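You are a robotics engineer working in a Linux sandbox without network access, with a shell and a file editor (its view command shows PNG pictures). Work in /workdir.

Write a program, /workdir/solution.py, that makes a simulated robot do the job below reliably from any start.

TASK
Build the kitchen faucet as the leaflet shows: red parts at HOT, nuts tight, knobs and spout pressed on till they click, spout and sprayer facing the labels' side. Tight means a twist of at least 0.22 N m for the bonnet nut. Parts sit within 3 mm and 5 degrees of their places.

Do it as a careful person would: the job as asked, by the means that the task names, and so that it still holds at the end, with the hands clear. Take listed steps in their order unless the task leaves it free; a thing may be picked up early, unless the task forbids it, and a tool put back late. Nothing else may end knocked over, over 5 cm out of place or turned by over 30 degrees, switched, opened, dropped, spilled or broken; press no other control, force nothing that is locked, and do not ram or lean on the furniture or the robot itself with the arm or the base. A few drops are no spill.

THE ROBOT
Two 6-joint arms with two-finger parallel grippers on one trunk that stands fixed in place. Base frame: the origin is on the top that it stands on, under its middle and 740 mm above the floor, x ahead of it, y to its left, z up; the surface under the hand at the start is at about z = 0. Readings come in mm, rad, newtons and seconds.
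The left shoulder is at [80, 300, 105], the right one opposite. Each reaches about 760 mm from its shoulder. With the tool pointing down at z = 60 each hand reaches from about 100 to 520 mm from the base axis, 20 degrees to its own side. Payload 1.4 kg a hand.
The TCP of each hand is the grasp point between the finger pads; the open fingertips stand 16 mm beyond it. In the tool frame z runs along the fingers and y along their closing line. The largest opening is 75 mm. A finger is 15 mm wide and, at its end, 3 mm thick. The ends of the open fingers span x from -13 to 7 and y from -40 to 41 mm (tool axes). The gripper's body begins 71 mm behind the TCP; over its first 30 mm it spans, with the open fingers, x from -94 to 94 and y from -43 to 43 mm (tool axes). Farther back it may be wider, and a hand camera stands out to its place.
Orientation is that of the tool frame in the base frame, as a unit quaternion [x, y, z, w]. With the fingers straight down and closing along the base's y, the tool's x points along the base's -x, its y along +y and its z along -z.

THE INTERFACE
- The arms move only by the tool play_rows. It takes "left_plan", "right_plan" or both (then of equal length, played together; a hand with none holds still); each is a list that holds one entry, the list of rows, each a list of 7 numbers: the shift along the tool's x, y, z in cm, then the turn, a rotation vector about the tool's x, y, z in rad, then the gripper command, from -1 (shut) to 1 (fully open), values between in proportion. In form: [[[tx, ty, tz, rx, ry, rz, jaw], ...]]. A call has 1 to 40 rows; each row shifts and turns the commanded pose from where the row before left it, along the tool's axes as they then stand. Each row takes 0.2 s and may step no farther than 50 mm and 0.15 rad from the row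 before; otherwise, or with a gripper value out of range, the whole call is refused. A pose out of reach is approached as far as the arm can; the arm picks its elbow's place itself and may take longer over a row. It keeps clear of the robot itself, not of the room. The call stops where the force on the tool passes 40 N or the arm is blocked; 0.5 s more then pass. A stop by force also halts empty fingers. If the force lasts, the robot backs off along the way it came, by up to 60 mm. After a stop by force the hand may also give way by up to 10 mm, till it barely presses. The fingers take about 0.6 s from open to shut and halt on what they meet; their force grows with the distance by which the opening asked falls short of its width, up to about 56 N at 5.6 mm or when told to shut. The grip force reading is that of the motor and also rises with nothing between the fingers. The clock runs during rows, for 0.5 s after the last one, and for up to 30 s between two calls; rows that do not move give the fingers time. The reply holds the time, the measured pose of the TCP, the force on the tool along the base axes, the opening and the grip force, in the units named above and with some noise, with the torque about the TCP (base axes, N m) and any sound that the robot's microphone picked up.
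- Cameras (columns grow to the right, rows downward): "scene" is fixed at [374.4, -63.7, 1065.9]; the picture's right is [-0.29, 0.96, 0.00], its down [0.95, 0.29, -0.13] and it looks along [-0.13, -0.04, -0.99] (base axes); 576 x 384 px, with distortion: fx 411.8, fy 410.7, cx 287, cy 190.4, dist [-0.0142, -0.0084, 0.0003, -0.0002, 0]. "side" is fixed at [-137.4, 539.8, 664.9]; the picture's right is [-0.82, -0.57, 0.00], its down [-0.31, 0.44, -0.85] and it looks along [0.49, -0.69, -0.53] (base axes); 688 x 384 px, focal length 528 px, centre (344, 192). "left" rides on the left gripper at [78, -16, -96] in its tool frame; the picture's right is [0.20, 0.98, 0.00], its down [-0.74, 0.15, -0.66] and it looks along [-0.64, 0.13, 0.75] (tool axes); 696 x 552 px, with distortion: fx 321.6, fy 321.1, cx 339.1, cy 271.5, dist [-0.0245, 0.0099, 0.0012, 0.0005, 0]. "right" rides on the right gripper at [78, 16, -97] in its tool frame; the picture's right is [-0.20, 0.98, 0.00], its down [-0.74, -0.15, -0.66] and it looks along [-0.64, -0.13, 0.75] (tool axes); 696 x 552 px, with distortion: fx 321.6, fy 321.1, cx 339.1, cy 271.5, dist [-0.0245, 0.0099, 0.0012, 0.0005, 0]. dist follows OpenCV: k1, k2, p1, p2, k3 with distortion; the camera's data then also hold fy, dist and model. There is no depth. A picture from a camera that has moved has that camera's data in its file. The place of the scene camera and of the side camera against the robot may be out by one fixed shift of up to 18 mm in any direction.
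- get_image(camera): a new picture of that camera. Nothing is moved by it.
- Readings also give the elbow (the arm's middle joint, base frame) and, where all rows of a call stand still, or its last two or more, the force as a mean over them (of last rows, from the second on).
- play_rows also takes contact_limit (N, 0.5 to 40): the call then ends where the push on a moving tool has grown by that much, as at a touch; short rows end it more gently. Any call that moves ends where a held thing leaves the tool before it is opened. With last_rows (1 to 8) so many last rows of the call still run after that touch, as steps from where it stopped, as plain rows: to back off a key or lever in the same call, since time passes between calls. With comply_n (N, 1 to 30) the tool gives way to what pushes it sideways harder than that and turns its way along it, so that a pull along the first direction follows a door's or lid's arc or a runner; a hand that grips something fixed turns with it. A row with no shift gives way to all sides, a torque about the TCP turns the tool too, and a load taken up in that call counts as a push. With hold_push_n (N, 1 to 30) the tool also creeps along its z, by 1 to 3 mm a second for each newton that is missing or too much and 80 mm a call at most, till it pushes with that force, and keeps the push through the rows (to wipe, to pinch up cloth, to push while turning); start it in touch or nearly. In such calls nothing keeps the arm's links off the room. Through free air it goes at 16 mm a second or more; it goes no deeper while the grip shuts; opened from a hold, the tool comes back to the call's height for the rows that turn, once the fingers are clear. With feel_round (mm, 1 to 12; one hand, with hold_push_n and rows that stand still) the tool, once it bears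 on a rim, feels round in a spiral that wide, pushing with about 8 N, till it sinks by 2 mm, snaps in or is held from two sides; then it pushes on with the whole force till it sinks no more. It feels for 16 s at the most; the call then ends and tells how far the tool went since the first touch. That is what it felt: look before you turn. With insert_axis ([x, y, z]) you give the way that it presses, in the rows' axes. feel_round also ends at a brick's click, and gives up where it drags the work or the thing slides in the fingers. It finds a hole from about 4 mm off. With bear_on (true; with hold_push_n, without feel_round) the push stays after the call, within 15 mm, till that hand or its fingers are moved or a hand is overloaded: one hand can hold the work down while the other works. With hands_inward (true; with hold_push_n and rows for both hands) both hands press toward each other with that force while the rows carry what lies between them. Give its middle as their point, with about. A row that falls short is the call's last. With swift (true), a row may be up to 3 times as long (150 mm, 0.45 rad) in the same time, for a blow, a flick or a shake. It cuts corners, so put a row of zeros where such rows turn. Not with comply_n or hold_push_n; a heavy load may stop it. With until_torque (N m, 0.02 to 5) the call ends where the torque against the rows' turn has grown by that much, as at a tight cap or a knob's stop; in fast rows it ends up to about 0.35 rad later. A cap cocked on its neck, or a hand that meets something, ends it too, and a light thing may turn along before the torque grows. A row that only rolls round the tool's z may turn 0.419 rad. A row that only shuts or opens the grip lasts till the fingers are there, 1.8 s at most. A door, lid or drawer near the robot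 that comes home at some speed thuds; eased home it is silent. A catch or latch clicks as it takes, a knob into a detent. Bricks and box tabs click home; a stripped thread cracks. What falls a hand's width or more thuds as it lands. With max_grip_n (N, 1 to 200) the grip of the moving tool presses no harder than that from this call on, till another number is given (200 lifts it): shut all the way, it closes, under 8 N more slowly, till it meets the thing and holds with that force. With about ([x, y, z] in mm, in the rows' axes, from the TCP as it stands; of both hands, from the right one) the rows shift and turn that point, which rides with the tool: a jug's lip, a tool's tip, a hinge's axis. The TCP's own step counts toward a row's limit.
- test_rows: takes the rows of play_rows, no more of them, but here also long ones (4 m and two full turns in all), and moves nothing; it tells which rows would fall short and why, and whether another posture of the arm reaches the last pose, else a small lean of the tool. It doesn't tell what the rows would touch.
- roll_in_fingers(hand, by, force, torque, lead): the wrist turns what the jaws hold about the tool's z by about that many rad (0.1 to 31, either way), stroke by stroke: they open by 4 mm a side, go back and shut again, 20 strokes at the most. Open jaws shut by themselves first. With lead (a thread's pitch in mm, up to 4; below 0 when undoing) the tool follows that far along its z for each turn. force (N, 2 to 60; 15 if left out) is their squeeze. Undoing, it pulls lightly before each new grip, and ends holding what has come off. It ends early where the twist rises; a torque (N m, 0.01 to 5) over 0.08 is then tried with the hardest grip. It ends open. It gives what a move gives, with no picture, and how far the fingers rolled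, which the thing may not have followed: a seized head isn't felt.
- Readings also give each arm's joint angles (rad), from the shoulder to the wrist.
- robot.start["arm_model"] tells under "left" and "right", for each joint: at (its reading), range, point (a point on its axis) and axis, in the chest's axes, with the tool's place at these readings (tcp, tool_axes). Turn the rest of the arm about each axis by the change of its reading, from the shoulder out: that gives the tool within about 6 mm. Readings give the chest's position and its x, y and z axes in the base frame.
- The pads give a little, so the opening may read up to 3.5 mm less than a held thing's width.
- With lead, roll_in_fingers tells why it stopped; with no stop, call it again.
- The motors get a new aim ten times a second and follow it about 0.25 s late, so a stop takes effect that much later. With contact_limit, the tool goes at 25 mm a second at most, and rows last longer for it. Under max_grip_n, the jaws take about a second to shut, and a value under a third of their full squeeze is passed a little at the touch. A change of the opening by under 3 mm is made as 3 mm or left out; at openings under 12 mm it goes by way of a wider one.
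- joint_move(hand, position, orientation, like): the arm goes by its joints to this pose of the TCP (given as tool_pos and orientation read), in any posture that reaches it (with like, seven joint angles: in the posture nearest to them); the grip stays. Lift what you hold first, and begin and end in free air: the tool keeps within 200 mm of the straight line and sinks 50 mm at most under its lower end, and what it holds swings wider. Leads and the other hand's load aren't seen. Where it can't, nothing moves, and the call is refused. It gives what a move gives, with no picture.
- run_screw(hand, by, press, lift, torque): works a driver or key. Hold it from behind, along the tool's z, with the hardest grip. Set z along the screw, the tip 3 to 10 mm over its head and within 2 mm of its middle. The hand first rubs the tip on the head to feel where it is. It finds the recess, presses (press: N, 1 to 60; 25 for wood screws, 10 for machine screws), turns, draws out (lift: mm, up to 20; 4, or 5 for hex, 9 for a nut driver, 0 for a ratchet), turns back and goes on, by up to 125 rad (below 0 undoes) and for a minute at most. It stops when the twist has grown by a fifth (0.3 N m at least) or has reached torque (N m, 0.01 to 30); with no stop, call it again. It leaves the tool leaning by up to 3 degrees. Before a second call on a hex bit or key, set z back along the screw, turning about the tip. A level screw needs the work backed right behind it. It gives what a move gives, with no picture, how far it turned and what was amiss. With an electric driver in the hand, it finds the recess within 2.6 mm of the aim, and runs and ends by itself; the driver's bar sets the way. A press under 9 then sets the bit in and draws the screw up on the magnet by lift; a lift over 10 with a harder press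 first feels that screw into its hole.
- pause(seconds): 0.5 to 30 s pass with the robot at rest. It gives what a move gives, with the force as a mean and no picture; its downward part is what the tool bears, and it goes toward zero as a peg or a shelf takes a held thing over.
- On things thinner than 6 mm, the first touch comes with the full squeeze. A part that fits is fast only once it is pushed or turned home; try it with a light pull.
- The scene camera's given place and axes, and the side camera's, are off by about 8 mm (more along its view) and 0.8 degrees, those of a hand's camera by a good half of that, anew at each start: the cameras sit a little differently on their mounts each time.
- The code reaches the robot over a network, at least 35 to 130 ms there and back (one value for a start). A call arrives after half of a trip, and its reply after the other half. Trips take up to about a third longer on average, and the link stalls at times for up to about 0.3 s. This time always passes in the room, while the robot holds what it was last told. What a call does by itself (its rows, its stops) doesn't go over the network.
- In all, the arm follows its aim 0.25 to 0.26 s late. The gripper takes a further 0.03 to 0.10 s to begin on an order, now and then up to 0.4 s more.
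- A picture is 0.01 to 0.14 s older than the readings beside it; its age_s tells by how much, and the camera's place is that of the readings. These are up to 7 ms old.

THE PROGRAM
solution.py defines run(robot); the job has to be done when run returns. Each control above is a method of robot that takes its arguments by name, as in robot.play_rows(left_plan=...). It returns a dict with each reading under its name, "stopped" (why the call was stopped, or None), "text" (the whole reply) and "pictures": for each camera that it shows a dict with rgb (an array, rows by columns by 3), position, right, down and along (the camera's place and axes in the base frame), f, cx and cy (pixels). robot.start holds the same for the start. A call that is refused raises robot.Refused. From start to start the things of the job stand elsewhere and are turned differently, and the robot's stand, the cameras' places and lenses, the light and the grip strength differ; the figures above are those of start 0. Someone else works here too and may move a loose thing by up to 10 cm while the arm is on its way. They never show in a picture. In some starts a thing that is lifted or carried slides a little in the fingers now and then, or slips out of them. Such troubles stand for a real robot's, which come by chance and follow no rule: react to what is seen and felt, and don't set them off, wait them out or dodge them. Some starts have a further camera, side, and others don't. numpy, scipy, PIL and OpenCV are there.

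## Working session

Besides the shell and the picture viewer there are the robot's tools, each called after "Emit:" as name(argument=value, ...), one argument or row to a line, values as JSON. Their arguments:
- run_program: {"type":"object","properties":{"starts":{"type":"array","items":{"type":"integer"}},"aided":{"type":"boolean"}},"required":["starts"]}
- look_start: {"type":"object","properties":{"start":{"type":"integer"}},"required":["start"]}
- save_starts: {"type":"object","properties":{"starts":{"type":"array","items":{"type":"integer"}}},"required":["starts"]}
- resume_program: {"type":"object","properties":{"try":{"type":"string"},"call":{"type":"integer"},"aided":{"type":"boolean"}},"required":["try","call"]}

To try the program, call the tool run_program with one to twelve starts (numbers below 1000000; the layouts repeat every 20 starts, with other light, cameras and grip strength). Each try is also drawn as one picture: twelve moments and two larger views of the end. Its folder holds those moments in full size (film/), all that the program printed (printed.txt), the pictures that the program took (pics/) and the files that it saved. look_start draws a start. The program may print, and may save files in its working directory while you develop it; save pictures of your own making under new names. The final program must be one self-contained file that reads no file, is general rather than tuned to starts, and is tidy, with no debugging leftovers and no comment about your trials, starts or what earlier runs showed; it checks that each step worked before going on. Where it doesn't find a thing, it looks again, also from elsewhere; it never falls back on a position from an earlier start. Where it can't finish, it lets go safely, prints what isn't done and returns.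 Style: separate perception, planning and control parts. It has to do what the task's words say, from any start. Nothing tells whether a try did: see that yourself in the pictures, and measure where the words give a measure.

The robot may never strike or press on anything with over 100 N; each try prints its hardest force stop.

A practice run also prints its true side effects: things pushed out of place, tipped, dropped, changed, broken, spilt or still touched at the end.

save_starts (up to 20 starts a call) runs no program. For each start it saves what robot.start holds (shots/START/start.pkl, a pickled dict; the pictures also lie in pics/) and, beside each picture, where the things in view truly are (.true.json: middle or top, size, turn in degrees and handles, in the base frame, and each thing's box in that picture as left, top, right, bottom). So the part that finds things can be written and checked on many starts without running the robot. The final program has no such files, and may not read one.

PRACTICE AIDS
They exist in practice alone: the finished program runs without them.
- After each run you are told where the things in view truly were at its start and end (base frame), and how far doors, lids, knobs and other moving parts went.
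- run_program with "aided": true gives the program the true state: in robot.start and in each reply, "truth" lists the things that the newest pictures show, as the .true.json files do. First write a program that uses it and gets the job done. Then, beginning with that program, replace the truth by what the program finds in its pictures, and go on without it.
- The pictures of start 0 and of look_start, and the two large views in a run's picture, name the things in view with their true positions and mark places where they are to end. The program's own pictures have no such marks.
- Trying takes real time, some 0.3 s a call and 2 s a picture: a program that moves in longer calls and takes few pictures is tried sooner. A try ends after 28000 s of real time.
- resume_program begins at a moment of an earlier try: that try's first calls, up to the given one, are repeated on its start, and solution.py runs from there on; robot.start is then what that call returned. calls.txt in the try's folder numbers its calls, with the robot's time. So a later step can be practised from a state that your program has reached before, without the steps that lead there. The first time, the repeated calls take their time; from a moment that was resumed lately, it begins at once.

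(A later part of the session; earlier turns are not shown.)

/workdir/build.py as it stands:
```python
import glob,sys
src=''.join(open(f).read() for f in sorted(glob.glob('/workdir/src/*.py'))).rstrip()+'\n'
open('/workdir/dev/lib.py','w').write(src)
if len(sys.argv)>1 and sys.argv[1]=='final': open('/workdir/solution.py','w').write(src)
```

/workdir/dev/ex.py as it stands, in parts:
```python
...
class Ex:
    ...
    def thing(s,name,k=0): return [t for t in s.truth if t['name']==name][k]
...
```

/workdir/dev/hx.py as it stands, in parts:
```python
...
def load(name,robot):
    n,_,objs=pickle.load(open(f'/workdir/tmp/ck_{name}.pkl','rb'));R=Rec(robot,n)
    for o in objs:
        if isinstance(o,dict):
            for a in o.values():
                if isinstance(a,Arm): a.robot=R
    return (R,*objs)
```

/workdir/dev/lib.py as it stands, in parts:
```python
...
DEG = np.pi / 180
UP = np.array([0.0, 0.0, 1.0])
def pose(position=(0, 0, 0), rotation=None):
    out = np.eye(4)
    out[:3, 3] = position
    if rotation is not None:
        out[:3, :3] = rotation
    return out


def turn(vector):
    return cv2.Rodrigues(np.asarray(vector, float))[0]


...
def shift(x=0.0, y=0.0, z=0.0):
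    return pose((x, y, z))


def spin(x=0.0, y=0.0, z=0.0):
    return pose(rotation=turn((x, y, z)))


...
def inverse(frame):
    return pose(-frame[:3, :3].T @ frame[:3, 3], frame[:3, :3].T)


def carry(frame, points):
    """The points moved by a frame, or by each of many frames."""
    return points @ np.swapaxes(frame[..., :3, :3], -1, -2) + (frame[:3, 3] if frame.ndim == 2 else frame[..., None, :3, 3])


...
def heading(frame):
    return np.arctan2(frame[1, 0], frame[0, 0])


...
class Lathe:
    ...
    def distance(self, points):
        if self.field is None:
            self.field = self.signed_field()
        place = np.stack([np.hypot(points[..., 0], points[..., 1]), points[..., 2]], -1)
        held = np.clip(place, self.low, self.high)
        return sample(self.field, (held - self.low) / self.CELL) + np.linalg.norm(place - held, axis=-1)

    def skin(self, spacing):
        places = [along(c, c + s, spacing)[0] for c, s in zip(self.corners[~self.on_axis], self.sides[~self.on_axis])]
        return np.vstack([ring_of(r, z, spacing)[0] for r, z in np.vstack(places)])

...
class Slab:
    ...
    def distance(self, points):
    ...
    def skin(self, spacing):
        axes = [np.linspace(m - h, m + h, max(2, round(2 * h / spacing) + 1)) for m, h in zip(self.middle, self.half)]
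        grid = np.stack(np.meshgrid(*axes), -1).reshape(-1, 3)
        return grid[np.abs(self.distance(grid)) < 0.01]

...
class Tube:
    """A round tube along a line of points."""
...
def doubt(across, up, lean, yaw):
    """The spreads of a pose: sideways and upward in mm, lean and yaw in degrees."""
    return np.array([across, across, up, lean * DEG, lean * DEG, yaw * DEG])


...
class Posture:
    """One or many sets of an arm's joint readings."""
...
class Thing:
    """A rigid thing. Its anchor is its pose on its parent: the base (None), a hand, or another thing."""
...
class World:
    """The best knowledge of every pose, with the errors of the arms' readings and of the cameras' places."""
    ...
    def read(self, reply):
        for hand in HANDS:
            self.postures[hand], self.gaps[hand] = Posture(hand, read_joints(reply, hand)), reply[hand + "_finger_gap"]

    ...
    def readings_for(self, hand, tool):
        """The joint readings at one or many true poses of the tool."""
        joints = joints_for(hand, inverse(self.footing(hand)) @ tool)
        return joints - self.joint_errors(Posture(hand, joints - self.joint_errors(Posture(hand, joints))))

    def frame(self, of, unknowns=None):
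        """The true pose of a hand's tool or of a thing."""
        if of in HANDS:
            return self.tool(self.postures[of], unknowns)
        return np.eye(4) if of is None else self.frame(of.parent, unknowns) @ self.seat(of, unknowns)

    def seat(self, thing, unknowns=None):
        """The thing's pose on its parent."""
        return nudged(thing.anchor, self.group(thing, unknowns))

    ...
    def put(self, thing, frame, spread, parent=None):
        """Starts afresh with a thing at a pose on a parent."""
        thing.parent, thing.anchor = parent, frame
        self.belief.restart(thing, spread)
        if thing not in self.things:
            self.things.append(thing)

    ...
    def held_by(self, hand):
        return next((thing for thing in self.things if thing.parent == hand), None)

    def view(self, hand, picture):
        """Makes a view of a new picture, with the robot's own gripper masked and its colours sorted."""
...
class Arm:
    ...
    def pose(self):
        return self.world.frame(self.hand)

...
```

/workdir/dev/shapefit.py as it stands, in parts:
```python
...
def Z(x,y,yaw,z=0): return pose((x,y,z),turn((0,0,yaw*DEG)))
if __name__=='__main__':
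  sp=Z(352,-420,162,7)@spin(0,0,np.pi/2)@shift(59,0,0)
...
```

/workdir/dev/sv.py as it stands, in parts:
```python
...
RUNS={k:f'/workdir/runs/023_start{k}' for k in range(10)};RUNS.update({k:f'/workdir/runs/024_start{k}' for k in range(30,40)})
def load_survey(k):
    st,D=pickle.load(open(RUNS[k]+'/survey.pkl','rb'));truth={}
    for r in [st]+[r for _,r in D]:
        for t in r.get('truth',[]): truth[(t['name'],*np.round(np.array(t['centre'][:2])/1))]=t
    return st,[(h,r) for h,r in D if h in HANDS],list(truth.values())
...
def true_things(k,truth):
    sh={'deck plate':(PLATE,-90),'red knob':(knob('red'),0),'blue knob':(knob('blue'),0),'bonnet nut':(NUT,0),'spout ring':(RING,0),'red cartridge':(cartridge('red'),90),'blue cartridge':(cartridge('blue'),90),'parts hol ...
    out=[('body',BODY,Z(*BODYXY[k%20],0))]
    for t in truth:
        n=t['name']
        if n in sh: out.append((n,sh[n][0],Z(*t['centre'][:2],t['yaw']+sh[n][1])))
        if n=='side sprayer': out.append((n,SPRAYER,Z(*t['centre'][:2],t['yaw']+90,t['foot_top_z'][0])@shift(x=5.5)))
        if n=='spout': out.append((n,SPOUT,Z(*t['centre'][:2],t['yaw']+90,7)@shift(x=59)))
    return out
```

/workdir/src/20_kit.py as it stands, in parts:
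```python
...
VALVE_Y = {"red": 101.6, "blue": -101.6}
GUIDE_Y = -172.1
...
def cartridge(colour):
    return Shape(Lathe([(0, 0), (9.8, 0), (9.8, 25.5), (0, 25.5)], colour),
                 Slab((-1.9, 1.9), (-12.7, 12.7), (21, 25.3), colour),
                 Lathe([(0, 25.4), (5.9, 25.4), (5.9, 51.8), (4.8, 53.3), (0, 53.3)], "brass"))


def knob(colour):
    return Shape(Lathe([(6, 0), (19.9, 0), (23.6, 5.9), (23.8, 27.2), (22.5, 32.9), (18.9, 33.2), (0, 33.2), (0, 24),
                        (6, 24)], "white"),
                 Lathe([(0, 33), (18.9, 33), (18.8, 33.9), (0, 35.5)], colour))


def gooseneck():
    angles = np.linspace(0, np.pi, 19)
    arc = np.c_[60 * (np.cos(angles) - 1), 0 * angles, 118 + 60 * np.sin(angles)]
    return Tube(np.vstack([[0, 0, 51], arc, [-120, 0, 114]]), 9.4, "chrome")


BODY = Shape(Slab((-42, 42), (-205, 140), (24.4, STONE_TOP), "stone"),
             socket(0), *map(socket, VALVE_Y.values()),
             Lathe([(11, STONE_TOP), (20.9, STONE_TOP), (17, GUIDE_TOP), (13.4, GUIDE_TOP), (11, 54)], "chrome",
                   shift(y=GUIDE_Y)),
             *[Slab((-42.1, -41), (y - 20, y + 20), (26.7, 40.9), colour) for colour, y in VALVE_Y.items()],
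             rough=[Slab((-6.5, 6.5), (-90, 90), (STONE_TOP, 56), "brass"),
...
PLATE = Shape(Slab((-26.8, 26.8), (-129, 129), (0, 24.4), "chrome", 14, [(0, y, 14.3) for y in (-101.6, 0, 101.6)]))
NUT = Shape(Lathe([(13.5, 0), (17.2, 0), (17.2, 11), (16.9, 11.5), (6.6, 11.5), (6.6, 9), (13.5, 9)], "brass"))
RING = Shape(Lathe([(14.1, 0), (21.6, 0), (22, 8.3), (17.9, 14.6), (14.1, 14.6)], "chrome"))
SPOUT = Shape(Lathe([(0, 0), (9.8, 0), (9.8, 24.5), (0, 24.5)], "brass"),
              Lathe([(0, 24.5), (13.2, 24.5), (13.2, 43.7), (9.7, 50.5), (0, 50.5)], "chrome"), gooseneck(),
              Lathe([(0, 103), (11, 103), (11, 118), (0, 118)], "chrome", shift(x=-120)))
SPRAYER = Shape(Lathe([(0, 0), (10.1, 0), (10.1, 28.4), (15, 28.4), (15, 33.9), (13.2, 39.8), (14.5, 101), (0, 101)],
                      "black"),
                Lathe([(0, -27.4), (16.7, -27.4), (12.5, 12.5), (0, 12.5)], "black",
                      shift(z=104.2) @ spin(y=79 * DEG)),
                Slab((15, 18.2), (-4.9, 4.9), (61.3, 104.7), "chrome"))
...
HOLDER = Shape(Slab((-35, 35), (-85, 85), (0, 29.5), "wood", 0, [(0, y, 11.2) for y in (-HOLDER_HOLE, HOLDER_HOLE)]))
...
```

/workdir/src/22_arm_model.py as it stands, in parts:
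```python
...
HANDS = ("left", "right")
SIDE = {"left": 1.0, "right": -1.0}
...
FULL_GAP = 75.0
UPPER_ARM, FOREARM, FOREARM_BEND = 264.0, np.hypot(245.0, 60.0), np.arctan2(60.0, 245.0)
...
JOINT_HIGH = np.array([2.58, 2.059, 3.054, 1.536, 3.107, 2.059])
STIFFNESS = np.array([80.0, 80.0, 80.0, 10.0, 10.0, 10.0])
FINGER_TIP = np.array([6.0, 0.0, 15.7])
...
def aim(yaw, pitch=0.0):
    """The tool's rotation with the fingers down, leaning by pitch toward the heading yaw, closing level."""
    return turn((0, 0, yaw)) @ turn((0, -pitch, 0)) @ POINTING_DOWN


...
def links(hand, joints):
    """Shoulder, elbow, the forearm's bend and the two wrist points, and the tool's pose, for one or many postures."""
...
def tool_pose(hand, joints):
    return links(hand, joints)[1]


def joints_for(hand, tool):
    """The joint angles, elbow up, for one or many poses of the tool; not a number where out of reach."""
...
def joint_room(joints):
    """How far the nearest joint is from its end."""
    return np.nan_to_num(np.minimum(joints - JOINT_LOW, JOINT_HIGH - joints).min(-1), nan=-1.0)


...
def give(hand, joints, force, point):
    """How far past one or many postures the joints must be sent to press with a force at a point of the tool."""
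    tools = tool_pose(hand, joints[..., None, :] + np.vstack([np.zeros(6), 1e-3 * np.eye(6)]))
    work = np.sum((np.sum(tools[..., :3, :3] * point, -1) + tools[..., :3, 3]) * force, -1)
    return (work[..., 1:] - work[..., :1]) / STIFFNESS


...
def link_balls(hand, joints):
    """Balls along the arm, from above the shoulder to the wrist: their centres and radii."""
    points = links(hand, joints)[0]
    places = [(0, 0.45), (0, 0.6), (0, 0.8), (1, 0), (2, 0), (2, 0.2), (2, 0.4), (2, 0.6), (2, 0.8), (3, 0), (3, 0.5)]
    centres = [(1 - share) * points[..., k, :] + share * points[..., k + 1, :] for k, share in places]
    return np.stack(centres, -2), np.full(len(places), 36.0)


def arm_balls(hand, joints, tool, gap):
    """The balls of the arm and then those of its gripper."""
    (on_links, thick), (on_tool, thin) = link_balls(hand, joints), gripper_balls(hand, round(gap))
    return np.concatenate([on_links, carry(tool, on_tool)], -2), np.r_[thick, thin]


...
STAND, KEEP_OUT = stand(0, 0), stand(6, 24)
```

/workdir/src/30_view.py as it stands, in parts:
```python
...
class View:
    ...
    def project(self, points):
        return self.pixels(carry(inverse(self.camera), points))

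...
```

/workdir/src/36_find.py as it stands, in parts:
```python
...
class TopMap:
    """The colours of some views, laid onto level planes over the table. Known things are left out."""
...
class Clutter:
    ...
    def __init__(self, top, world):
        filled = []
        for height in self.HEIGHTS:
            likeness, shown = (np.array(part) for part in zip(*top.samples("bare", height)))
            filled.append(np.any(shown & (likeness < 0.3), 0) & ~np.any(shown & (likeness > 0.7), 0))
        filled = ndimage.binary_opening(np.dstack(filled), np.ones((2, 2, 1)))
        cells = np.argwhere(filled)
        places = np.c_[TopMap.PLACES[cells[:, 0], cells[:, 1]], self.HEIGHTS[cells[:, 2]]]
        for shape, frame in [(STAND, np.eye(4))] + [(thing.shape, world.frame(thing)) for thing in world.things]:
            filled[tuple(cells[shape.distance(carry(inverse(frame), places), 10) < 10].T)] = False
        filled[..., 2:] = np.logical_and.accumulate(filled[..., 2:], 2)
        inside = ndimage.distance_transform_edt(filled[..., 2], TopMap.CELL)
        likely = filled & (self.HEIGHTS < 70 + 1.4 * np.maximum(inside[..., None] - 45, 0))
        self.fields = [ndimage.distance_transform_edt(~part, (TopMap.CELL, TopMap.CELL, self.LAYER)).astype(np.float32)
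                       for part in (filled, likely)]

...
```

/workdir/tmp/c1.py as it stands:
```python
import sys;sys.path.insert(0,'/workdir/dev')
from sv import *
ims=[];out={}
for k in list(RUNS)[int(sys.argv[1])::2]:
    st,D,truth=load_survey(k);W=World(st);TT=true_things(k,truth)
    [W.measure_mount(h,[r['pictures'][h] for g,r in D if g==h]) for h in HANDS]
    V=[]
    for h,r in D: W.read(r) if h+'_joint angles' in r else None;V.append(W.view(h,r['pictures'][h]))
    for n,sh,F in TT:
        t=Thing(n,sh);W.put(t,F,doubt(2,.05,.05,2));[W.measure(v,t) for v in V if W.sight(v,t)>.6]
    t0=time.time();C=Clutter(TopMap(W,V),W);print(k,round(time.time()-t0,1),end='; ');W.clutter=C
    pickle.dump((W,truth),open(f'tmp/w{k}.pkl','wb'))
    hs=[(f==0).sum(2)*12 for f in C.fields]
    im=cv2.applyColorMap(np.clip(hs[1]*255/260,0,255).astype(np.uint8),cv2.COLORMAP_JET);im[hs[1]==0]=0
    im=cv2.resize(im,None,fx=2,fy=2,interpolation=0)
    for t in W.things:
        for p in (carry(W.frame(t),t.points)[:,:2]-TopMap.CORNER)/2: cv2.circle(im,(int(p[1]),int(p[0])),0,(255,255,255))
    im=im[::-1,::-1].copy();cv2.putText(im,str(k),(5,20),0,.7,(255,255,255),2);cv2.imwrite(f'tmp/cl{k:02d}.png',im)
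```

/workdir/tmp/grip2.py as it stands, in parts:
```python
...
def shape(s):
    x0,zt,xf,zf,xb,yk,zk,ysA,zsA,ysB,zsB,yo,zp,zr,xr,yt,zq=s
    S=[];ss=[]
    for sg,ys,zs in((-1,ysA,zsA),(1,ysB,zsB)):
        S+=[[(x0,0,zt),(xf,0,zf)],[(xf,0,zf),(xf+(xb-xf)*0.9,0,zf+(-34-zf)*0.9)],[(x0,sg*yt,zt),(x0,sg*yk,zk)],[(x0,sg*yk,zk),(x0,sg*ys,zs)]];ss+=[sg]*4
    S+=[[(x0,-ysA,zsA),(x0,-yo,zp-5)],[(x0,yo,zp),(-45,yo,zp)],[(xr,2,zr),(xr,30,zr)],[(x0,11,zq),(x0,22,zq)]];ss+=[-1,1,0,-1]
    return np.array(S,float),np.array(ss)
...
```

View /workdir/tmp/a.png

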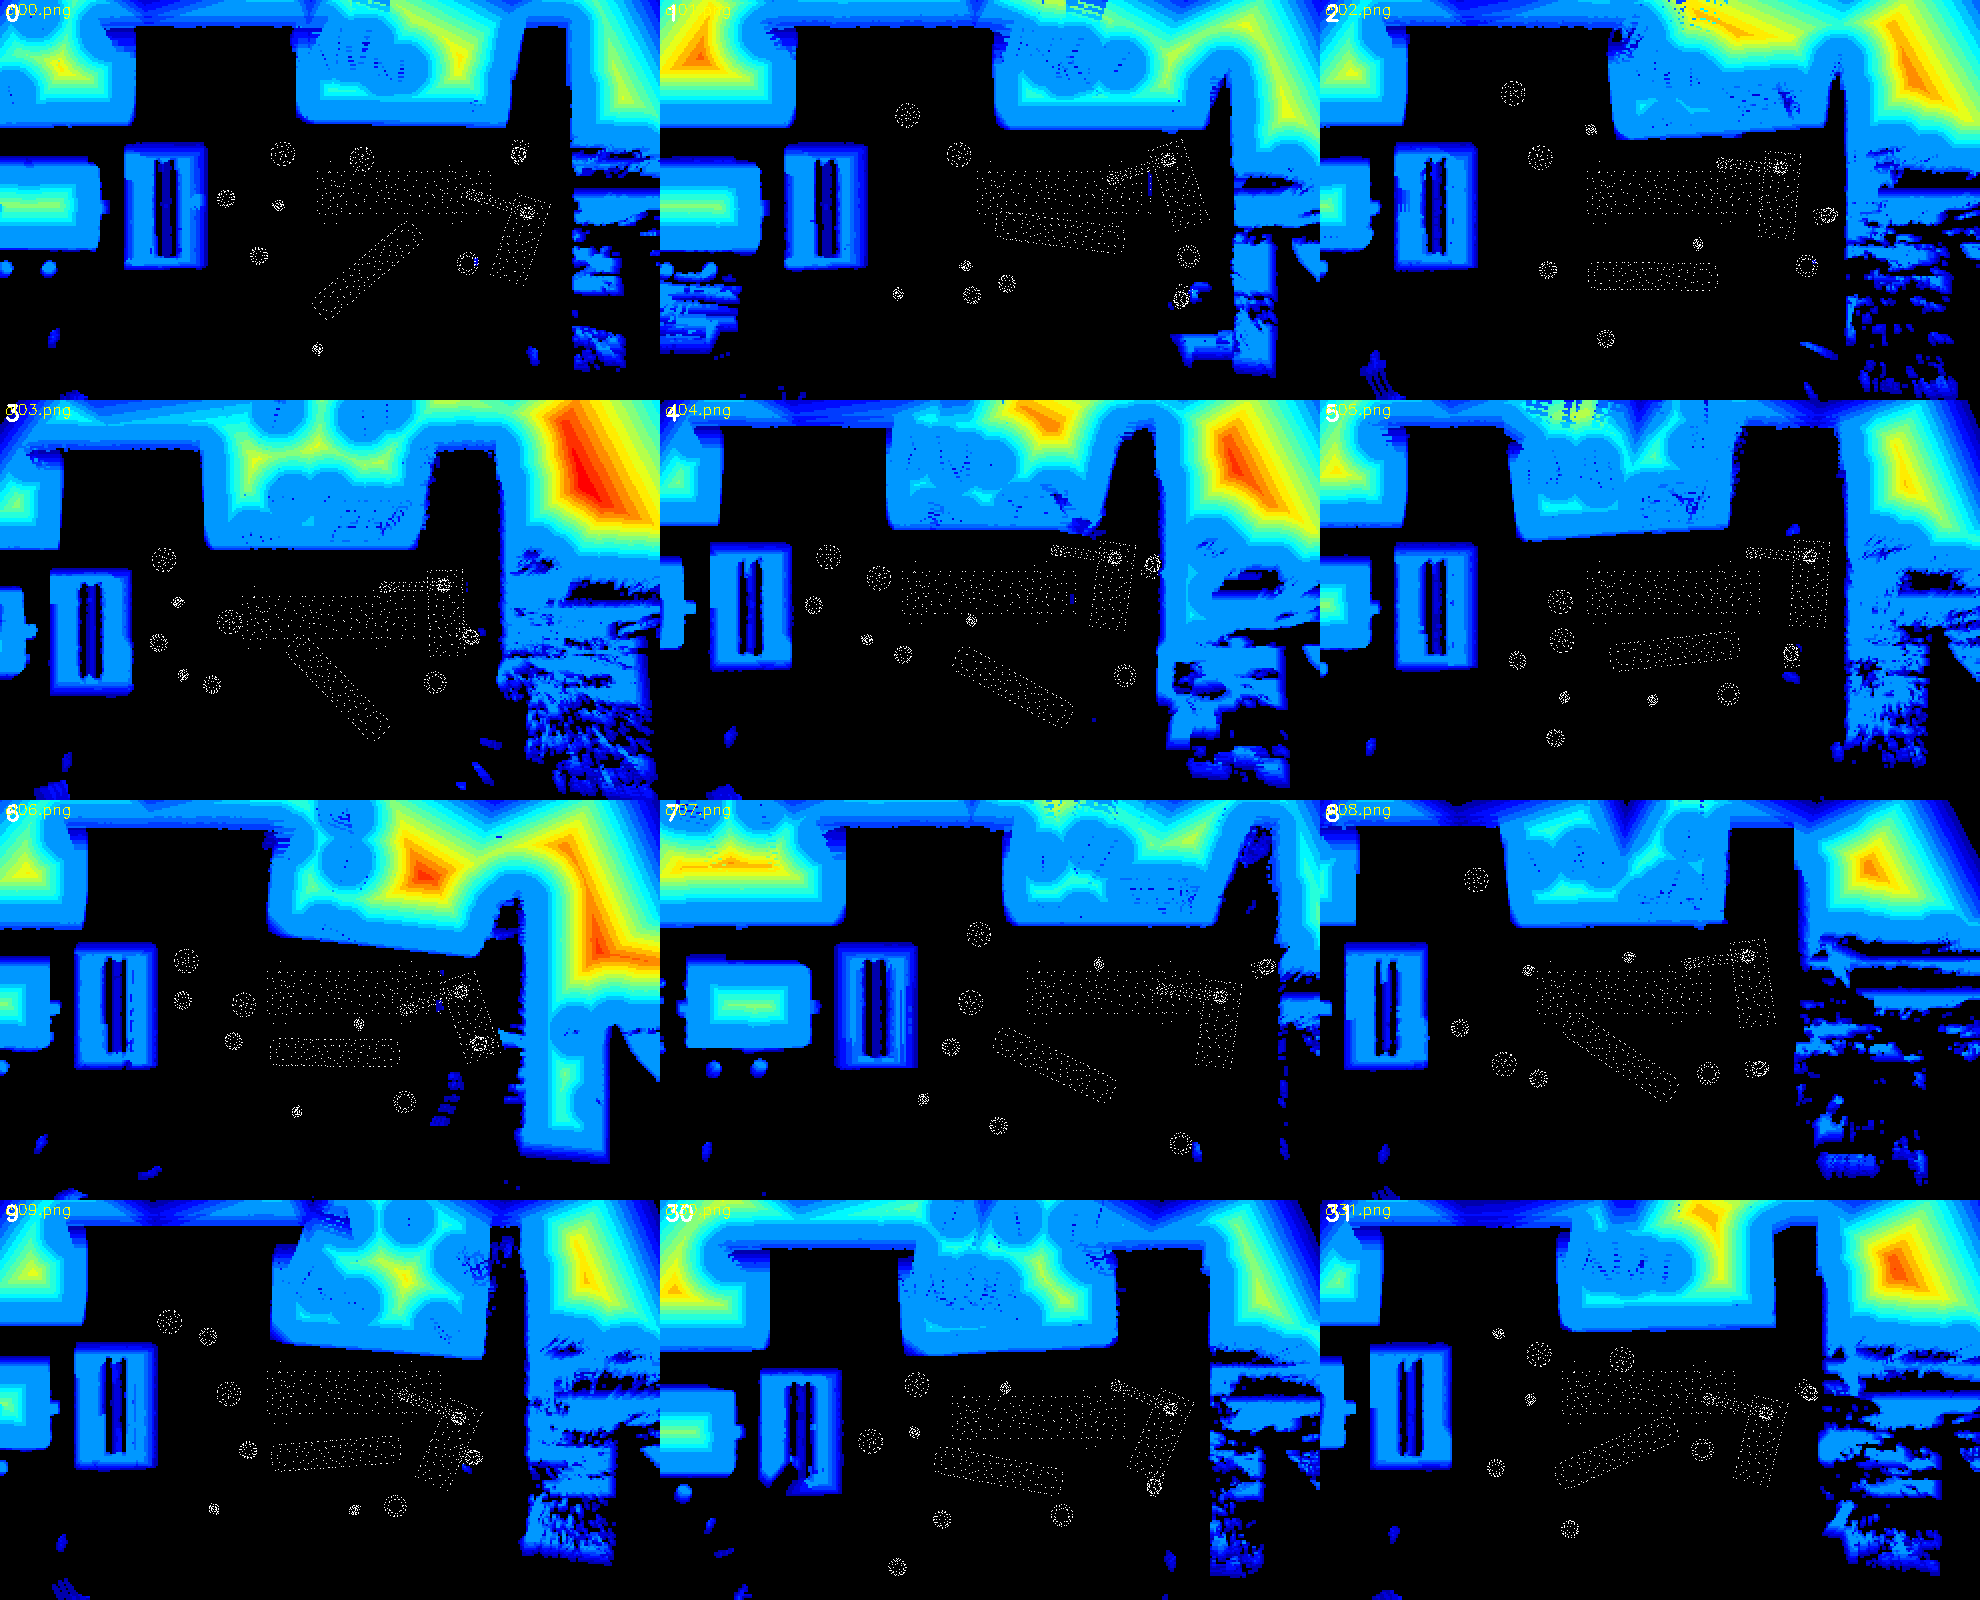

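```bash
cd /workdir && python3 - <<'EOF'
s=open('src/36_find.py').read()
s=s.replace('''        filled = ndimage.binary_opening(np.dstack(filled), np.ones((2, 2, 1)))
''','''        filled = ndimage.grey_closing(ndimage.grey_opening(np.dstack(filled), (3, 3, 1)), (5, 5, 1))
''')
s=s.replace('''        inside = ndimage.distance_transform_edt(filled[..., 2], TopMap.CELL)
''','''        inside = ndimage.distance_transform_edt(ndimage.binary_fill_holes(filled[..., 2]), TopMap.CELL)
''')
open('src/36_find.py','w').write(s)
EOF
cat > src/45_parts.py <<'EOF'


# ======================================================================================
# Planning: what the leaflet asks of each part, and how it can be held
# ======================================================================================

YAWS = np.arange(0, 360, 15) * DEG
PITCHES = np.array([0, 10, 20, 30, 45, 58]) * DEG


def grips_at(place, depth, yaws=YAWS, cost=0.0):
    """Poses of the tool, with their costs, that reach by a depth past a place on a part. The jaws close level.

    A push straight down bends the wrist least when the tool leans by 10 degrees.
    """
    found = []
    for pitch in PITCHES:
        rise = max(0.0, depth * (np.cos(pitch) - 1) + FINGER_TIP[0] * np.sin(pitch))
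        found += [(pose(place + rise * UP, aim(yaw, pitch)) @ shift(z=depth - FINGER_TIP[2]),
                   cost + 0.35 * ((pitch - 10 * DEG) / (25 * DEG)) ** 2) for yaw in yaws]
    return found


class Part(Thing):
    """A loose thing with a seat on the body, which it enters from entry mm above."""

    def __init__(self, name, shape, symmetry, seat, entry, width, grips, weight, push=0.0, stands=True):
        super().__init__(name, shape, symmetry)
        self.seat, self.entry, self.width, self.weight, self.push, self.stands = seat, entry, width, weight, push, stands
        self.grips, self.grip_costs = (np.array(column) for column in zip(*grips))
        self.opening, self.parting = min(width + 22, FULL_GAP), width + 9
        self.rise = 15.0 if stands else entry + 8

    def turns(self):
        """The turns about its own axis that leave the part as it was."""
        return np.array([spin(z=yaw) for yaw in (np.arange(0, 2 * np.pi - 1e-6, self.symmetry) if self.symmetry else YAWS)])


class Kit:
    """All the things of the job, with the parts in the leaflet's order."""

    def __init__(self):
        both_ways, snap = (0.0, np.pi), 30.0
        self.body, self.holder = Thing("body", BODY), Thing("holder", HOLDER, np.pi)
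        self.plate = Part("deck plate", PLATE, np.pi, shift(z=44.7), 33.3, 53.5,
                          [grip for y in (-50, -25, 0, 25, 50)
                           for grip in grips_at(np.array([0, y, 14]), 9, np.add(both_ways, np.pi / 2), (y / 70) ** 2)], 1.5)
        self.cartridges = [Part(f"{colour} cartridge", cartridge(colour), np.pi, shift(y=y, z=52.7), 25.3, 11.5,
                                grips_at(42 * UP, 9), 0.3) for colour, y in VALVE_Y.items()]
        self.nuts = [Part("bonnet nut", NUT, 0, shift(y=y, z=76.5), 29.5, 33.6, grips_at(7 * UP, 4), 0.3)
                     for y in VALVE_Y.values()]
        self.knobs = [Part(f"{colour} knob", knob(colour), 0, shift(y=y, z=88.0), 18.0, 45.6, grips_at(18 * UP, 10), 0.5, snap)
                      for colour, y in VALVE_Y.items()]
        self.ring = Part("spout ring", RING, 0, shift(z=70.0), 8.0, 42.2, grips_at(7.5 * UP, 4.5), 0.3)
        self.spout = Part("spout", SPOUT, 2 * np.pi, shift(z=53.5), 24.5, 18.2,
                          [grip for angle in np.array([10, 20, 30, 40]) * DEG
                           for grip in grips_at(arc_point(angle), 14, both_ways, 2 * angle ** 2)], 3.0, snap, False)
        self.sprayer = Part("side sprayer", SPRAYER, 2 * np.pi, shift(y=GUIDE_Y, z=29.6), 28.4, 29.0,
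                            grips_at(95 * UP, 12, both_ways), 1.0, stands=False)
        self.parts = [self.plate, *self.cartridges, *self.nuts, *self.knobs, self.ring, self.spout, self.sprayer]
EOF
python3 - <<'EOF'
s=open('/workdir/src/20_kit.py').read()
a=s.index('def gooseneck');b=s.index('BODY = Shape')
s=s[:a]+'''def arc_point(angle):
    """A point in the middle of the spout's arc, counted from the top of its riser."""
    return np.array([60 * (np.cos(angle) - 1), 0.0, 118 + 60 * np.sin(angle)])


def gooseneck():
    return Tube([(0, 0, 51), *map(arc_point, np.linspace(0, np.pi, 19)), (-120, 0, 114)], 9.4, "chrome")


'''+s[b:]
open('/workdir/src/20_kit.py','w').write(s)
EOF
cat > src/50_plan.py <<'EOF'


# ======================================================================================
# Planning: free space, ways through it, and the choice of a hand and a grip
# ======================================================================================

def overview(hand, swing, yaw=35 * DEG, roll=110 * DEG):
    """A posture well above everything, with the camera looking down; the angles count toward the robot's middle."""
    inward = -SIDE[hand]
    return np.array([inward * swing, -10 * DEG, 85 * DEG, 85 * DEG, np.pi / 2 - inward * yaw, inward * roll])


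def raised(hand, joints, heights):
    """Postures with the tool straight above where it is, leaning outward no more than the arm demands."""
    tool, axis = tool_pose(hand, joints), np.array([np.sin(joints[0]), -np.cos(joints[0]), 0])
    leans = [turn(axis * lean) @ tool[:3, :3] for lean in np.arange(0, 80, 3) * DEG]
    options = joints_for(hand, np.array([[pose(tool[:3, 3] + height * UP, lean) for lean in leans] for height in heights]))
    return [row[fine.argmax()] for row, fine in zip(options, joint_room(options) > 0.05) if fine.any()]


def hubs(joints):
    """Postures high over the table, at the swing and roll of the given one."""
    return [np.r_[joints[0], np.array(middle) * DEG, joints[5]] for middle in ((8, 85, 60, 90), (-10, 85, 80, 90))]


class Space:
    """What stands in the way of one arm, as things are now."""
    FAR, TIGHT = 40.0, 1.5

    def __init__(self, world, hand, without=()):
        self.world, self.hand = world, hand
        self.obstacles = [(KEEP_OUT, np.eye(4))] + [(thing.shape, inverse(world.frame(thing))) for thing in world.things
                                                    if thing.parent not in HANDS and thing not in without]
        other = HANDS[hand == HANDS[0]]
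        centres, radii = arm_balls(other, world.joints(other), world.frame(other), FULL_GAP)
        self.other_arm = cKDTree(centres[radii > 10])

    def rooms(self, joints, gap, load=None):
        """For each of many postures the room to each known obstacle, and to the clutter as it may be and likely is."""
        tools = self.world.tool(Posture(self.hand, joints))
        centres, radii = arm_balls(self.hand, joints, tools, gap)
        if load:
            centres = np.concatenate([centres, carry(tools @ self.world.seat(load), load.points)], 1)
            radii = np.r_[radii, np.full(len(load.points), 2.0)]
        distances = [shape.distance(carry(inward, centres), self.FAR + radii.max()) for shape, inward in self.obstacles]
        distances += [centres[..., 2], self.other_arm.query(centres, distance_upper_bound=150)[0] - 50]
        shoulder, elbow = np.moveaxis(links(self.hand, joints)[0][:, :2, None], 1, 0)
        share = np.clip(np.sum((centres - shoulder) * (elbow - shoulder), -1, keepdims=True) / UPPER_ARM ** 2, 0, 1)
        distances.append(np.linalg.norm(centres - shoulder - share * (elbow - shoulder), axis=-1) - 50)
        distances[-1][:, :len(LINK_PLACES)] = np.inf
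        rooms = np.minimum((np.array(distances + self.world.clutter.distances(centres)) - radii).min(2), self.FAR)
        return rooms[:-2], rooms[-2], rooms[-1]

    def crowding(self, joints, gap, scale, load=None):
        """For each of many postures how near it comes to things, fading over a scale in mm; and its least room."""
        known, possible, likely = self.rooms(joints, gap, load)
        rooms = np.vstack([known, np.maximum(possible, -scale) + 2 * scale, np.maximum(likely, -2 * scale)])
        return np.sum(np.exp(-rooms / scale), 0), known.min(0), likely

    def stroke_costs(self, tools, rise, gap, push=0.0):
        """The cost of moving straight up and down over each of many poses of the tool; infinite where it can't be."""
        flat = np.round(tools.reshape(-1, 16) + 1e-7, 3)
        _, first, back = np.unique(flat, axis=0, return_index=True, return_inverse=True)
        stack = np.array([shift(z=height) @ tools.reshape(-1, 4, 4)[first] for height in np.linspace(0, rise, 3)])
        joints = self.world.readings_for(self.hand, stack)
        pressing = joints[0] + give(self.hand, joints[0], -push * UP, np.zeros(3))
        reserve = np.minimum(joint_room(joints).min(0), joint_room(pressing) + 0.02)
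        costs, fine = np.full(len(first), np.inf), reserve > 0.025
        if fine.any():
            crowding, room, _ = (part.reshape(3, -1) for part in self.crowding(joints[:, fine].reshape(-1, 6), gap, 6.0))
            costs[fine] = np.where(room.min(0) > self.TIGHT, crowding.max(0) + np.exp(-reserve[fine] / 0.07), np.inf)
        return costs[back.ravel()].reshape(tools.shape[:-2])

    def leg(self, start, end, gap):
        """The cost and the least room of going from one posture to another by the joints."""
        ends = carry(tool_pose(self.hand, np.linspace(start, end, 5)), np.array([[0, 0, 15], [90, 0, -100], [-90, 0, -90]]))
        length = np.linalg.norm(np.diff(ends, axis=0), axis=2).sum(0).max()
        crowding, room, likely = self.crowding(np.linspace(start, end, int(length / 20) + 3), gap, 9.0,
                                               self.world.held_by(self.hand))
        return 40 + length * (1 + 25 * crowding.mean()), min(room.min(), likely.min() + 10)

    def route(self, goal, gap):
        """A way to a posture, as pairs of a posture and the least room on the way to it."""
        start, heights = self.world.joints(self.hand), (30, 65, 110, 170, 240)
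        nodes = [start, goal] + [node for end in (start, goal) for node in raised(self.hand, end, heights) + hubs(end)]
        places = tool_pose(self.hand, np.array(nodes))[:, :3, 3]
        costs, rooms = 40 + 2 * np.linalg.norm(places[:, None] - places, axis=2), {}
        while True:
            before, way = dijkstra(costs, indices=0, return_predecessors=True)[1], [1]
            while way[0]:
                way.insert(0, before[way[0]])
            legs = list(zip(way, way[1:]))
            if all(leg in rooms for leg in legs):
                return [(nodes[b], rooms[a, b]) for a, b in legs]
            for a, b in legs:
                if (a, b) not in rooms:
                    costs[a, b], rooms[a, b] = self.leg(nodes[a], nodes[b], gap)


Choice = namedtuple("Choice", "cost hand grip goal")


def placing_costs(world, hand, part, holds, goals):
    """The cost of bringing a part to each of the goals, for each pose that it may have in the hand."""
    tools = goals[None] @ np.linalg.inv(holds)[:, None]
    return Space(world, hand, [part]).stroke_costs(tools, part.entry + 8, part.parting, part.push)


def choose(world, part, frame, goals, extra=0.0, shunned=(), hands=HANDS):
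    """The best hand and grip for taking a part from a pose to one of the goals, each of which has an extra cost."""
    best = Choice(np.inf, None, None, None)
    for hand in hands:
        tools = frame @ part.grips
        costs = part.grip_costs + Space(world, hand).stroke_costs(tools, part.rise, part.opening)
        for other_hand, tool in shunned:
            costs += (other_hand == hand) * np.exp(-np.sum((tools - tool)[:, :3, :3] ** 2, (1, 2)) / 0.3)
        fine = np.flatnonzero(np.isfinite(costs))
        if len(fine):
            totals = costs[fine, None] + extra + placing_costs(world, hand, part, np.linalg.inv(part.grips[fine]), goals)
            grip, goal = np.unravel_index(totals.argmin(), totals.shape)
            if totals[grip, goal] < best.cost:
                best = Choice(totals[grip, goal], hand, part.grips[fine[grip]], goal)
    return best
EOF
python3 - <<'EOF'
s=open('/workdir/src/22_arm_model.py').read()
s=s.replace('''    places = [(0, 0.45), (0, 0.6), (0, 0.8), (1, 0), (2, 0), (2, 0.2), (2, 0.4), (2, 0.6), (2, 0.8), (3, 0), (3, 0.5)]
''','').replace("for k, share in places]","for k, share in LINK_PLACES]").replace("np.full(len(places), 36.0)","np.full(len(LINK_PLACES), 36.0)")
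s=s.replace("STIFFNESS = np","LINK_PLACES = [(0, 0.45), (0, 0.6), (0, 0.8), (1, 0), (2, 0), (2, 0.2), (2, 0.4), (2, 0.6), (2, 0.8), (3, 0), (3, 0.5)]\nSTIFFNESS = np")
open('/workdir/src/22_arm_model.py','w').write(s)
EOF
python3 build.py; export OMP_NUM_THREADS=1 OPENBLAS_NUM_THREADS=1; python3 tmp/c1.py 0 >tmp/o0 2>&1 & python3 tmp/c1.py 1 > tmp/o1 2>&1; wait
cat > tmp/p5.py <<'EOF'
import sys;sys.path.insert(0,'/workdir/dev')
from sv import *
K=Kit()
def setup(k):
    W,truth=pickle.load(open(f'tmp/w{k}.pkl','rb'));old=[(t.name,W.frame(t)) for t in W.things];W.things=[]
    for t in [K.body,K.holder]+K.parts:
        n={'holder':'parts holder'}.get(t.name,t.name);i=[i for i,o in enumerate(old) if o[0]==n][0];W.put(t,old.pop(i)[1],doubt(1,1,1,1))
    for h in HANDS: W.postures[h]=Posture(h,overview(h,-105*DEG))
    return W
def pitch_of(T): return round(np.arccos(-T[2,2])/DEG)
if __name__=='__main__':
  for k in list(RUNS)[int(sys.argv[1])::2]:
    W=setup(k);B=W.frame(K.body);o=[];t0=time.time()
    for p in K.parts:
        G=B@p.seat@p.turns();c=choose(W,p,W.frame(p),G)
        o.append('%s%2d %3.1f'%(c.hand[0].upper(),pitch_of(c.grip),c.cost) if c.hand else '  ---  ')
        W.put(p,p.seat,doubt(1,1,1,1),K.body)
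    print('%2d'%k,' | '.join(o),round(time.time()-t0))
EOF
python3 tmp/p5.py 0 >tmp/o0 2>&1 & python3 tmp/p5.py 1 > tmp/o1 2>&1; wait; echo "    plate     redc      bluec     nutH      nutC      redk      bluek     ring      spout     sprayer"; cat tmp/o0 tmp/o1
```

```text
    plate     redc      bluec     nutH      nutC      redk      bluek     ring      spout     sprayer
 0 R10 1.0 | R30 0.8 | R10 0.6 | R20 1.3 | R20 1.4 | R10 1.3 | R20 0.7 | R10 1.5 | R20 0.8 |   ---   1
 2 R10 1.0 | R20 0.6 | R30 1.1 | L30 1.6 | R20 1.5 | L20 0.7 | L45 1.3 | R20 1.5 |   ---   | R20 0.7 1
 4 L20 1.1 | L10 0.6 | R30 1.4 | L10 1.3 | L30 1.6 | L20 0.7 | L30 0.9 | R10 1.5 |   ---   | R20 0.7 1
 6 R10 1.1 | L20 0.6 | L45 1.5 | L20 1.3 | L45 2.0 | L20 0.7 | L45 1.5 | R 0 1.7 | R30 0.9 | R10 1.0 1
 8 R20 1.0 | L10 0.7 | R30 0.9 | L10 1.3 | L30 1.6 | L10 0.6 | L30 1.0 | R10 1.5 |   ---   | R10 0.5 1
30 R20 1.1 | R10 0.6 | R20 1.1 | R10 1.3 | R10 1.3 | L20 0.8 | R20 0.7 | L45 2.2 | R20 1.0 |   ---   1
32 L20 1.0 | L30 1.0 | L30 1.4 | R45 2.0 | R45 2.7 | L10 0.6 | L30 0.9 | L10 1.5 |   ---   |   ---   1
34 R10 1.0 | L20 0.6 | R45 1.4 | L30 1.5 | R10 1.4 | L20 0.9 | L45 1.3 | R20 1.6 |   ---   | R30 0.6 1
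36 R10 1.1 | L20 0.6 | R20 1.3 | L20 1.3 | R10 1.5 | L20 0.7 | L45 1.3 | R10 1.5 |   ---   | R20 0.7 1
38 R20 1.0 | L10 0.6 | L30 0.8 | L20 1.3 | R20 1.3 | L20 0.7 | L30 0.9 | R10 1.5 |   ---   |   ---   1
 1   ---   | R10 0.6 | R 0 0.9 | R20 1.3 | R30 1.5 | R20 0.7 | R45 1.3 | R10 1.6 | R20 0.9 |   ---   1
 3 L10 1.0 | L10 0.5 | R20 0.7 | L10 1.4 | R20 1.4 | L30 1.1 | L30 0.8 | R20 1.6 |   ---   | R10 0.9 1
 5 R10 1.0 | R20 0.6 | R10 0.5 | L20 1.3 | R10 1.3 | L20 0.8 | R10 0.6 | R10 1.5 |   ---   | R10 0.3 1
 7 R10 1.1 | R20 1.2 | R 0 1.1 | R10 1.3 | R30 1.7 | R10 0.6 | R20 0.9 | R20 1.6 | R20 0.8 | R30 0.8 1
 9 R10 1.1 | L20 0.6 | R10 0.9 | L20 1.3 | L45 2.0 | L20 0.7 | L45 1.4 | R10 1.6 |   ---   | R20 0.5 1
31 L20 1.1 | L10 0.6 | L30 0.8 | L10 1.3 | L30 1.6 | L20 1.7 | L30 1.0 | R20 1.5 |   ---   | R10 1.1 1
33 R10 1.1 | R20 1.0 | R 0 0.9 | R10 1.3 | R30 1.6 | L20 0.7 | R20 0.8 | R 0 1.7 | R20 0.6 | R 0 1.8 1
35 R10 7.3 | R20 0.7 | R10 0.5 | L10 1.3 | R10 1.3 | L10 0.7 | L45 1.3 | R10 1.5 |   ---   | R10 1.2 1
37 R10 1.0 | R20 1.2 | R20 0.6 | L20 1.3 | R30 1.7 | L30 0.9 | L45 1.4 | R10 1.5 | R30 0.8 |   ---   1
39 R10 1.1 | R10 0.6 | R10 0.6 | R20 1.3 | R20 1.4 | R10 0.8 | R30 0.8 |   ---   | R20 0.8 | R20 0.6 1
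```

```bash
cd /workdir && cat > tmp/p6.py <<'EOF'
exec(open('/workdir/tmp/p5.py').read().split("if __name__")[0])
for k in RUNS:
    W=setup(k);B=W.frame(K.body)
    d=K.body.shape.solids[0].distance(carry(inverse(B)@W.frame(K.plate),PLATE.skin(2))*[1,1,0]+[0,0,30]).min()
    for p in K.parts[:-2]: W.put(p,p.seat,doubt(1,1,1,1),K.body)
    p=K.spout;o=[]
    F=W.frame(p)
    for h in ('right',):
        c=Space(W,h).stroke_costs(F@p.grips,p.rise,p.opening).reshape(4,6,2)
        o.append('pick '+' '.join(''.join('o' if np.isfinite(x) else '.' for x in c[1,:,s]) for s in (0,1)))
    for h in HANDS:
        G=(B@p.seat)[None]
        for push in (0,30):
            p.push=push;c=placing_costs(W,h,p,np.linalg.inv(p.grips),G).reshape(4,6,2)
            o.append(h[0]+str(push)+' '+''.join('o' if np.isfinite(x) else '.' for x in c[1,:,0]))
    print('%2d'%k,BODYXY[k%20],F[:2,3].round(),round(heading(F)/DEG),*o,'plate gap',round(d))
EOF
python3 tmp/p6.py
```

```text
 0 (375, -195) [ 334. -476.] -108 pick ...o.. ...... l0 ...... l30 ...... r0 ..oooo r30 ..oooo plate gap 17
 1 (375, -195) [ 440. -438.] -71 pick ..oo.. ...... l0 ...... l30 ...... r0 ..oooo r30 ..oooo plate gap -3
 2 (375, -95) [ 423. -343.] -95 pick ...... ...... l0 .....o l30 .....o r0 ...ooo r30 ...ooo plate gap 98
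 3 (325, -45) [ 389. -309.] -88 pick ...... ...... l0 ....oo l30 ....oo r0 ...ooo r30 ...ooo plate gap -5
 4 (375, -45) [ 443. -331.] -98 pick ...... ...... l0 ....oo l30 ....oo r0 ...ooo r30 ...ooo plate gap 67
 5 (375, -95) [ 447. -402.] -93 pick ...... ...... l0 .....o l30 .....o r0 ...ooo r30 ...ooo plate gap 37
 6 (375, -95) [ 377. -344.] -72 pick .ooo.. ...... l0 .....o l30 .....o r0 ...ooo r30 ...ooo plate gap 51
 7 (375, -295) [ 366. -542.] -97 pick ...o.. ...... l0 ...... l30 ...... r0 ..oooo r30 ..oooo plate gap 43
 8 (375, 5) [ 447. -277.] -83 pick ...... ...... l0 ...ooo l30 ...ooo r0 ...ooo r30 ...ooo plate gap 0
 9 (375, -95) [ 323. -339.] -113 pick ...... .ooo.. l0 .....o l30 .....o r0 ...ooo r30 ...ooo plate gap 46
30 (325, -145) [ 342. -443.] -113 pick ...... ...... l0 ...... l30 ...... r0 ..oooo r30 ..oooo plate gap 20
31 (375, -45) [ 333. -314.] -104 pick ...... ...... l0 ....oo l30 ....oo r0 ...ooo r30 ...ooo plate gap 6
32 (375, 5) [ 343. -249.] -109 pick o..... oooooo l0 ...ooo l30 ...ooo r0 ...ooo r30 ...ooo plate gap 40
33 (325, -145) [ 383. -388.] -70 pick .ooo.. ...... l0 ...... l30 ...... r0 ..oooo r30 ..oooo plate gap 64
34 (375, -95) [ 411. -361.] -89 pick ...... ...... l0 .....o l30 .....o r0 ...ooo r30 ...ooo plate gap 91
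35 (325, -95) [ 390. -389.] -90 pick ...... ...... l0 ....oo l30 ....oo r0 ...ooo r30 ...ooo plate gap 34
36 (375, -45) [ 435. -292.] -88 pick ...... ...... l0 ....oo l30 ....oo r0 ...ooo r30 ...ooo plate gap 28
37 (375, -95) [ 387. -358.] -68 pick ..oo.. ...... l0 .....o l30 .....o r0 ...ooo r30 ...ooo plate gap 54
38 (375, -45) [ 455. -356.] -102 pick ...... ...... l0 ....oo l30 ....oo r0 ...ooo r30 ...ooo plate gap 57
39 (375, -195) [ 283. -486.] -115 pick ..oo.. ...... l0 ...... l30 ...... r0 ..oooo r30 ..oooo plate gap 24
```

```bash
cd /workdir && cat > tmp/p7.py <<'EOF'
import sys;sys.path.insert(0,'/workdir/dev')
from sv import *
rows=[]
for k in RUNS:
    st,D,truth=load_survey(k);TT=true_things(k,truth);B=TT[0][2]
    o=[]
    for n,sh,F in TT[1:]:
        P_=carry(inverse(B)@F,sh.skin(2));P_=P_[P_[:,2]<45]
        d=BODY.solids[0].distance(P_*[1,1,0]+[0,0,30]).min()
        if d<12 and n!='spout': o.append(f'{n} {d:.0f}')
    print(k,o,end='; ')
    if k in(1,3,8):
        W=World(st);F=[F for n,_,F in TT if n=='deck plate'][0];row=[]
        for i in (0,1,4,5):
            h,r=D[i];v=W.view(h,r['pictures'][h]);u=v.project((F[:3,3]+B[:3,3])/2+[0,0,25]);s=1.5
            row.append(cv2.warpAffine(v.rgb[...,::-1].astype(np.uint8),np.array([[s,0,200-s*u[0]],[0,s,170-s*u[1]]],float),(400,340)))
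        rows.append(np.hstack(row))
cv2.imwrite('tmp/a.png',cv2.convertScaleAbs(np.vstack(rows),alpha=1.2))
EOF
python3 tmp/p7.py
```

```text
0 ['red knob 0']; 1 ['deck plate -2', 'parts holder 11']; 2 ['parts holder 2']; 3 ['deck plate -4', 'red knob 1']; 4 ['blue cartridge 1']; 5 []; 6 ['blue cartridge 8', 'parts holder 2']; 7 ['red cartridge 1', 'parts holder 4']; 8 ['deck plate -0', 'red cartridge 8']; 9 ['parts holder 6']; 30 ['blue cartridge 3']; 31 ['deck plate 7', 'red knob 0']; 32 ['red cartridge 11', 'parts holder 10']; 33 ['parts holder 8']; 34 []; 35 []; 36 ['parts holder 9']; 37 ['red cartridge 8']; 38 []; 39 ['red knob 11']; 
```

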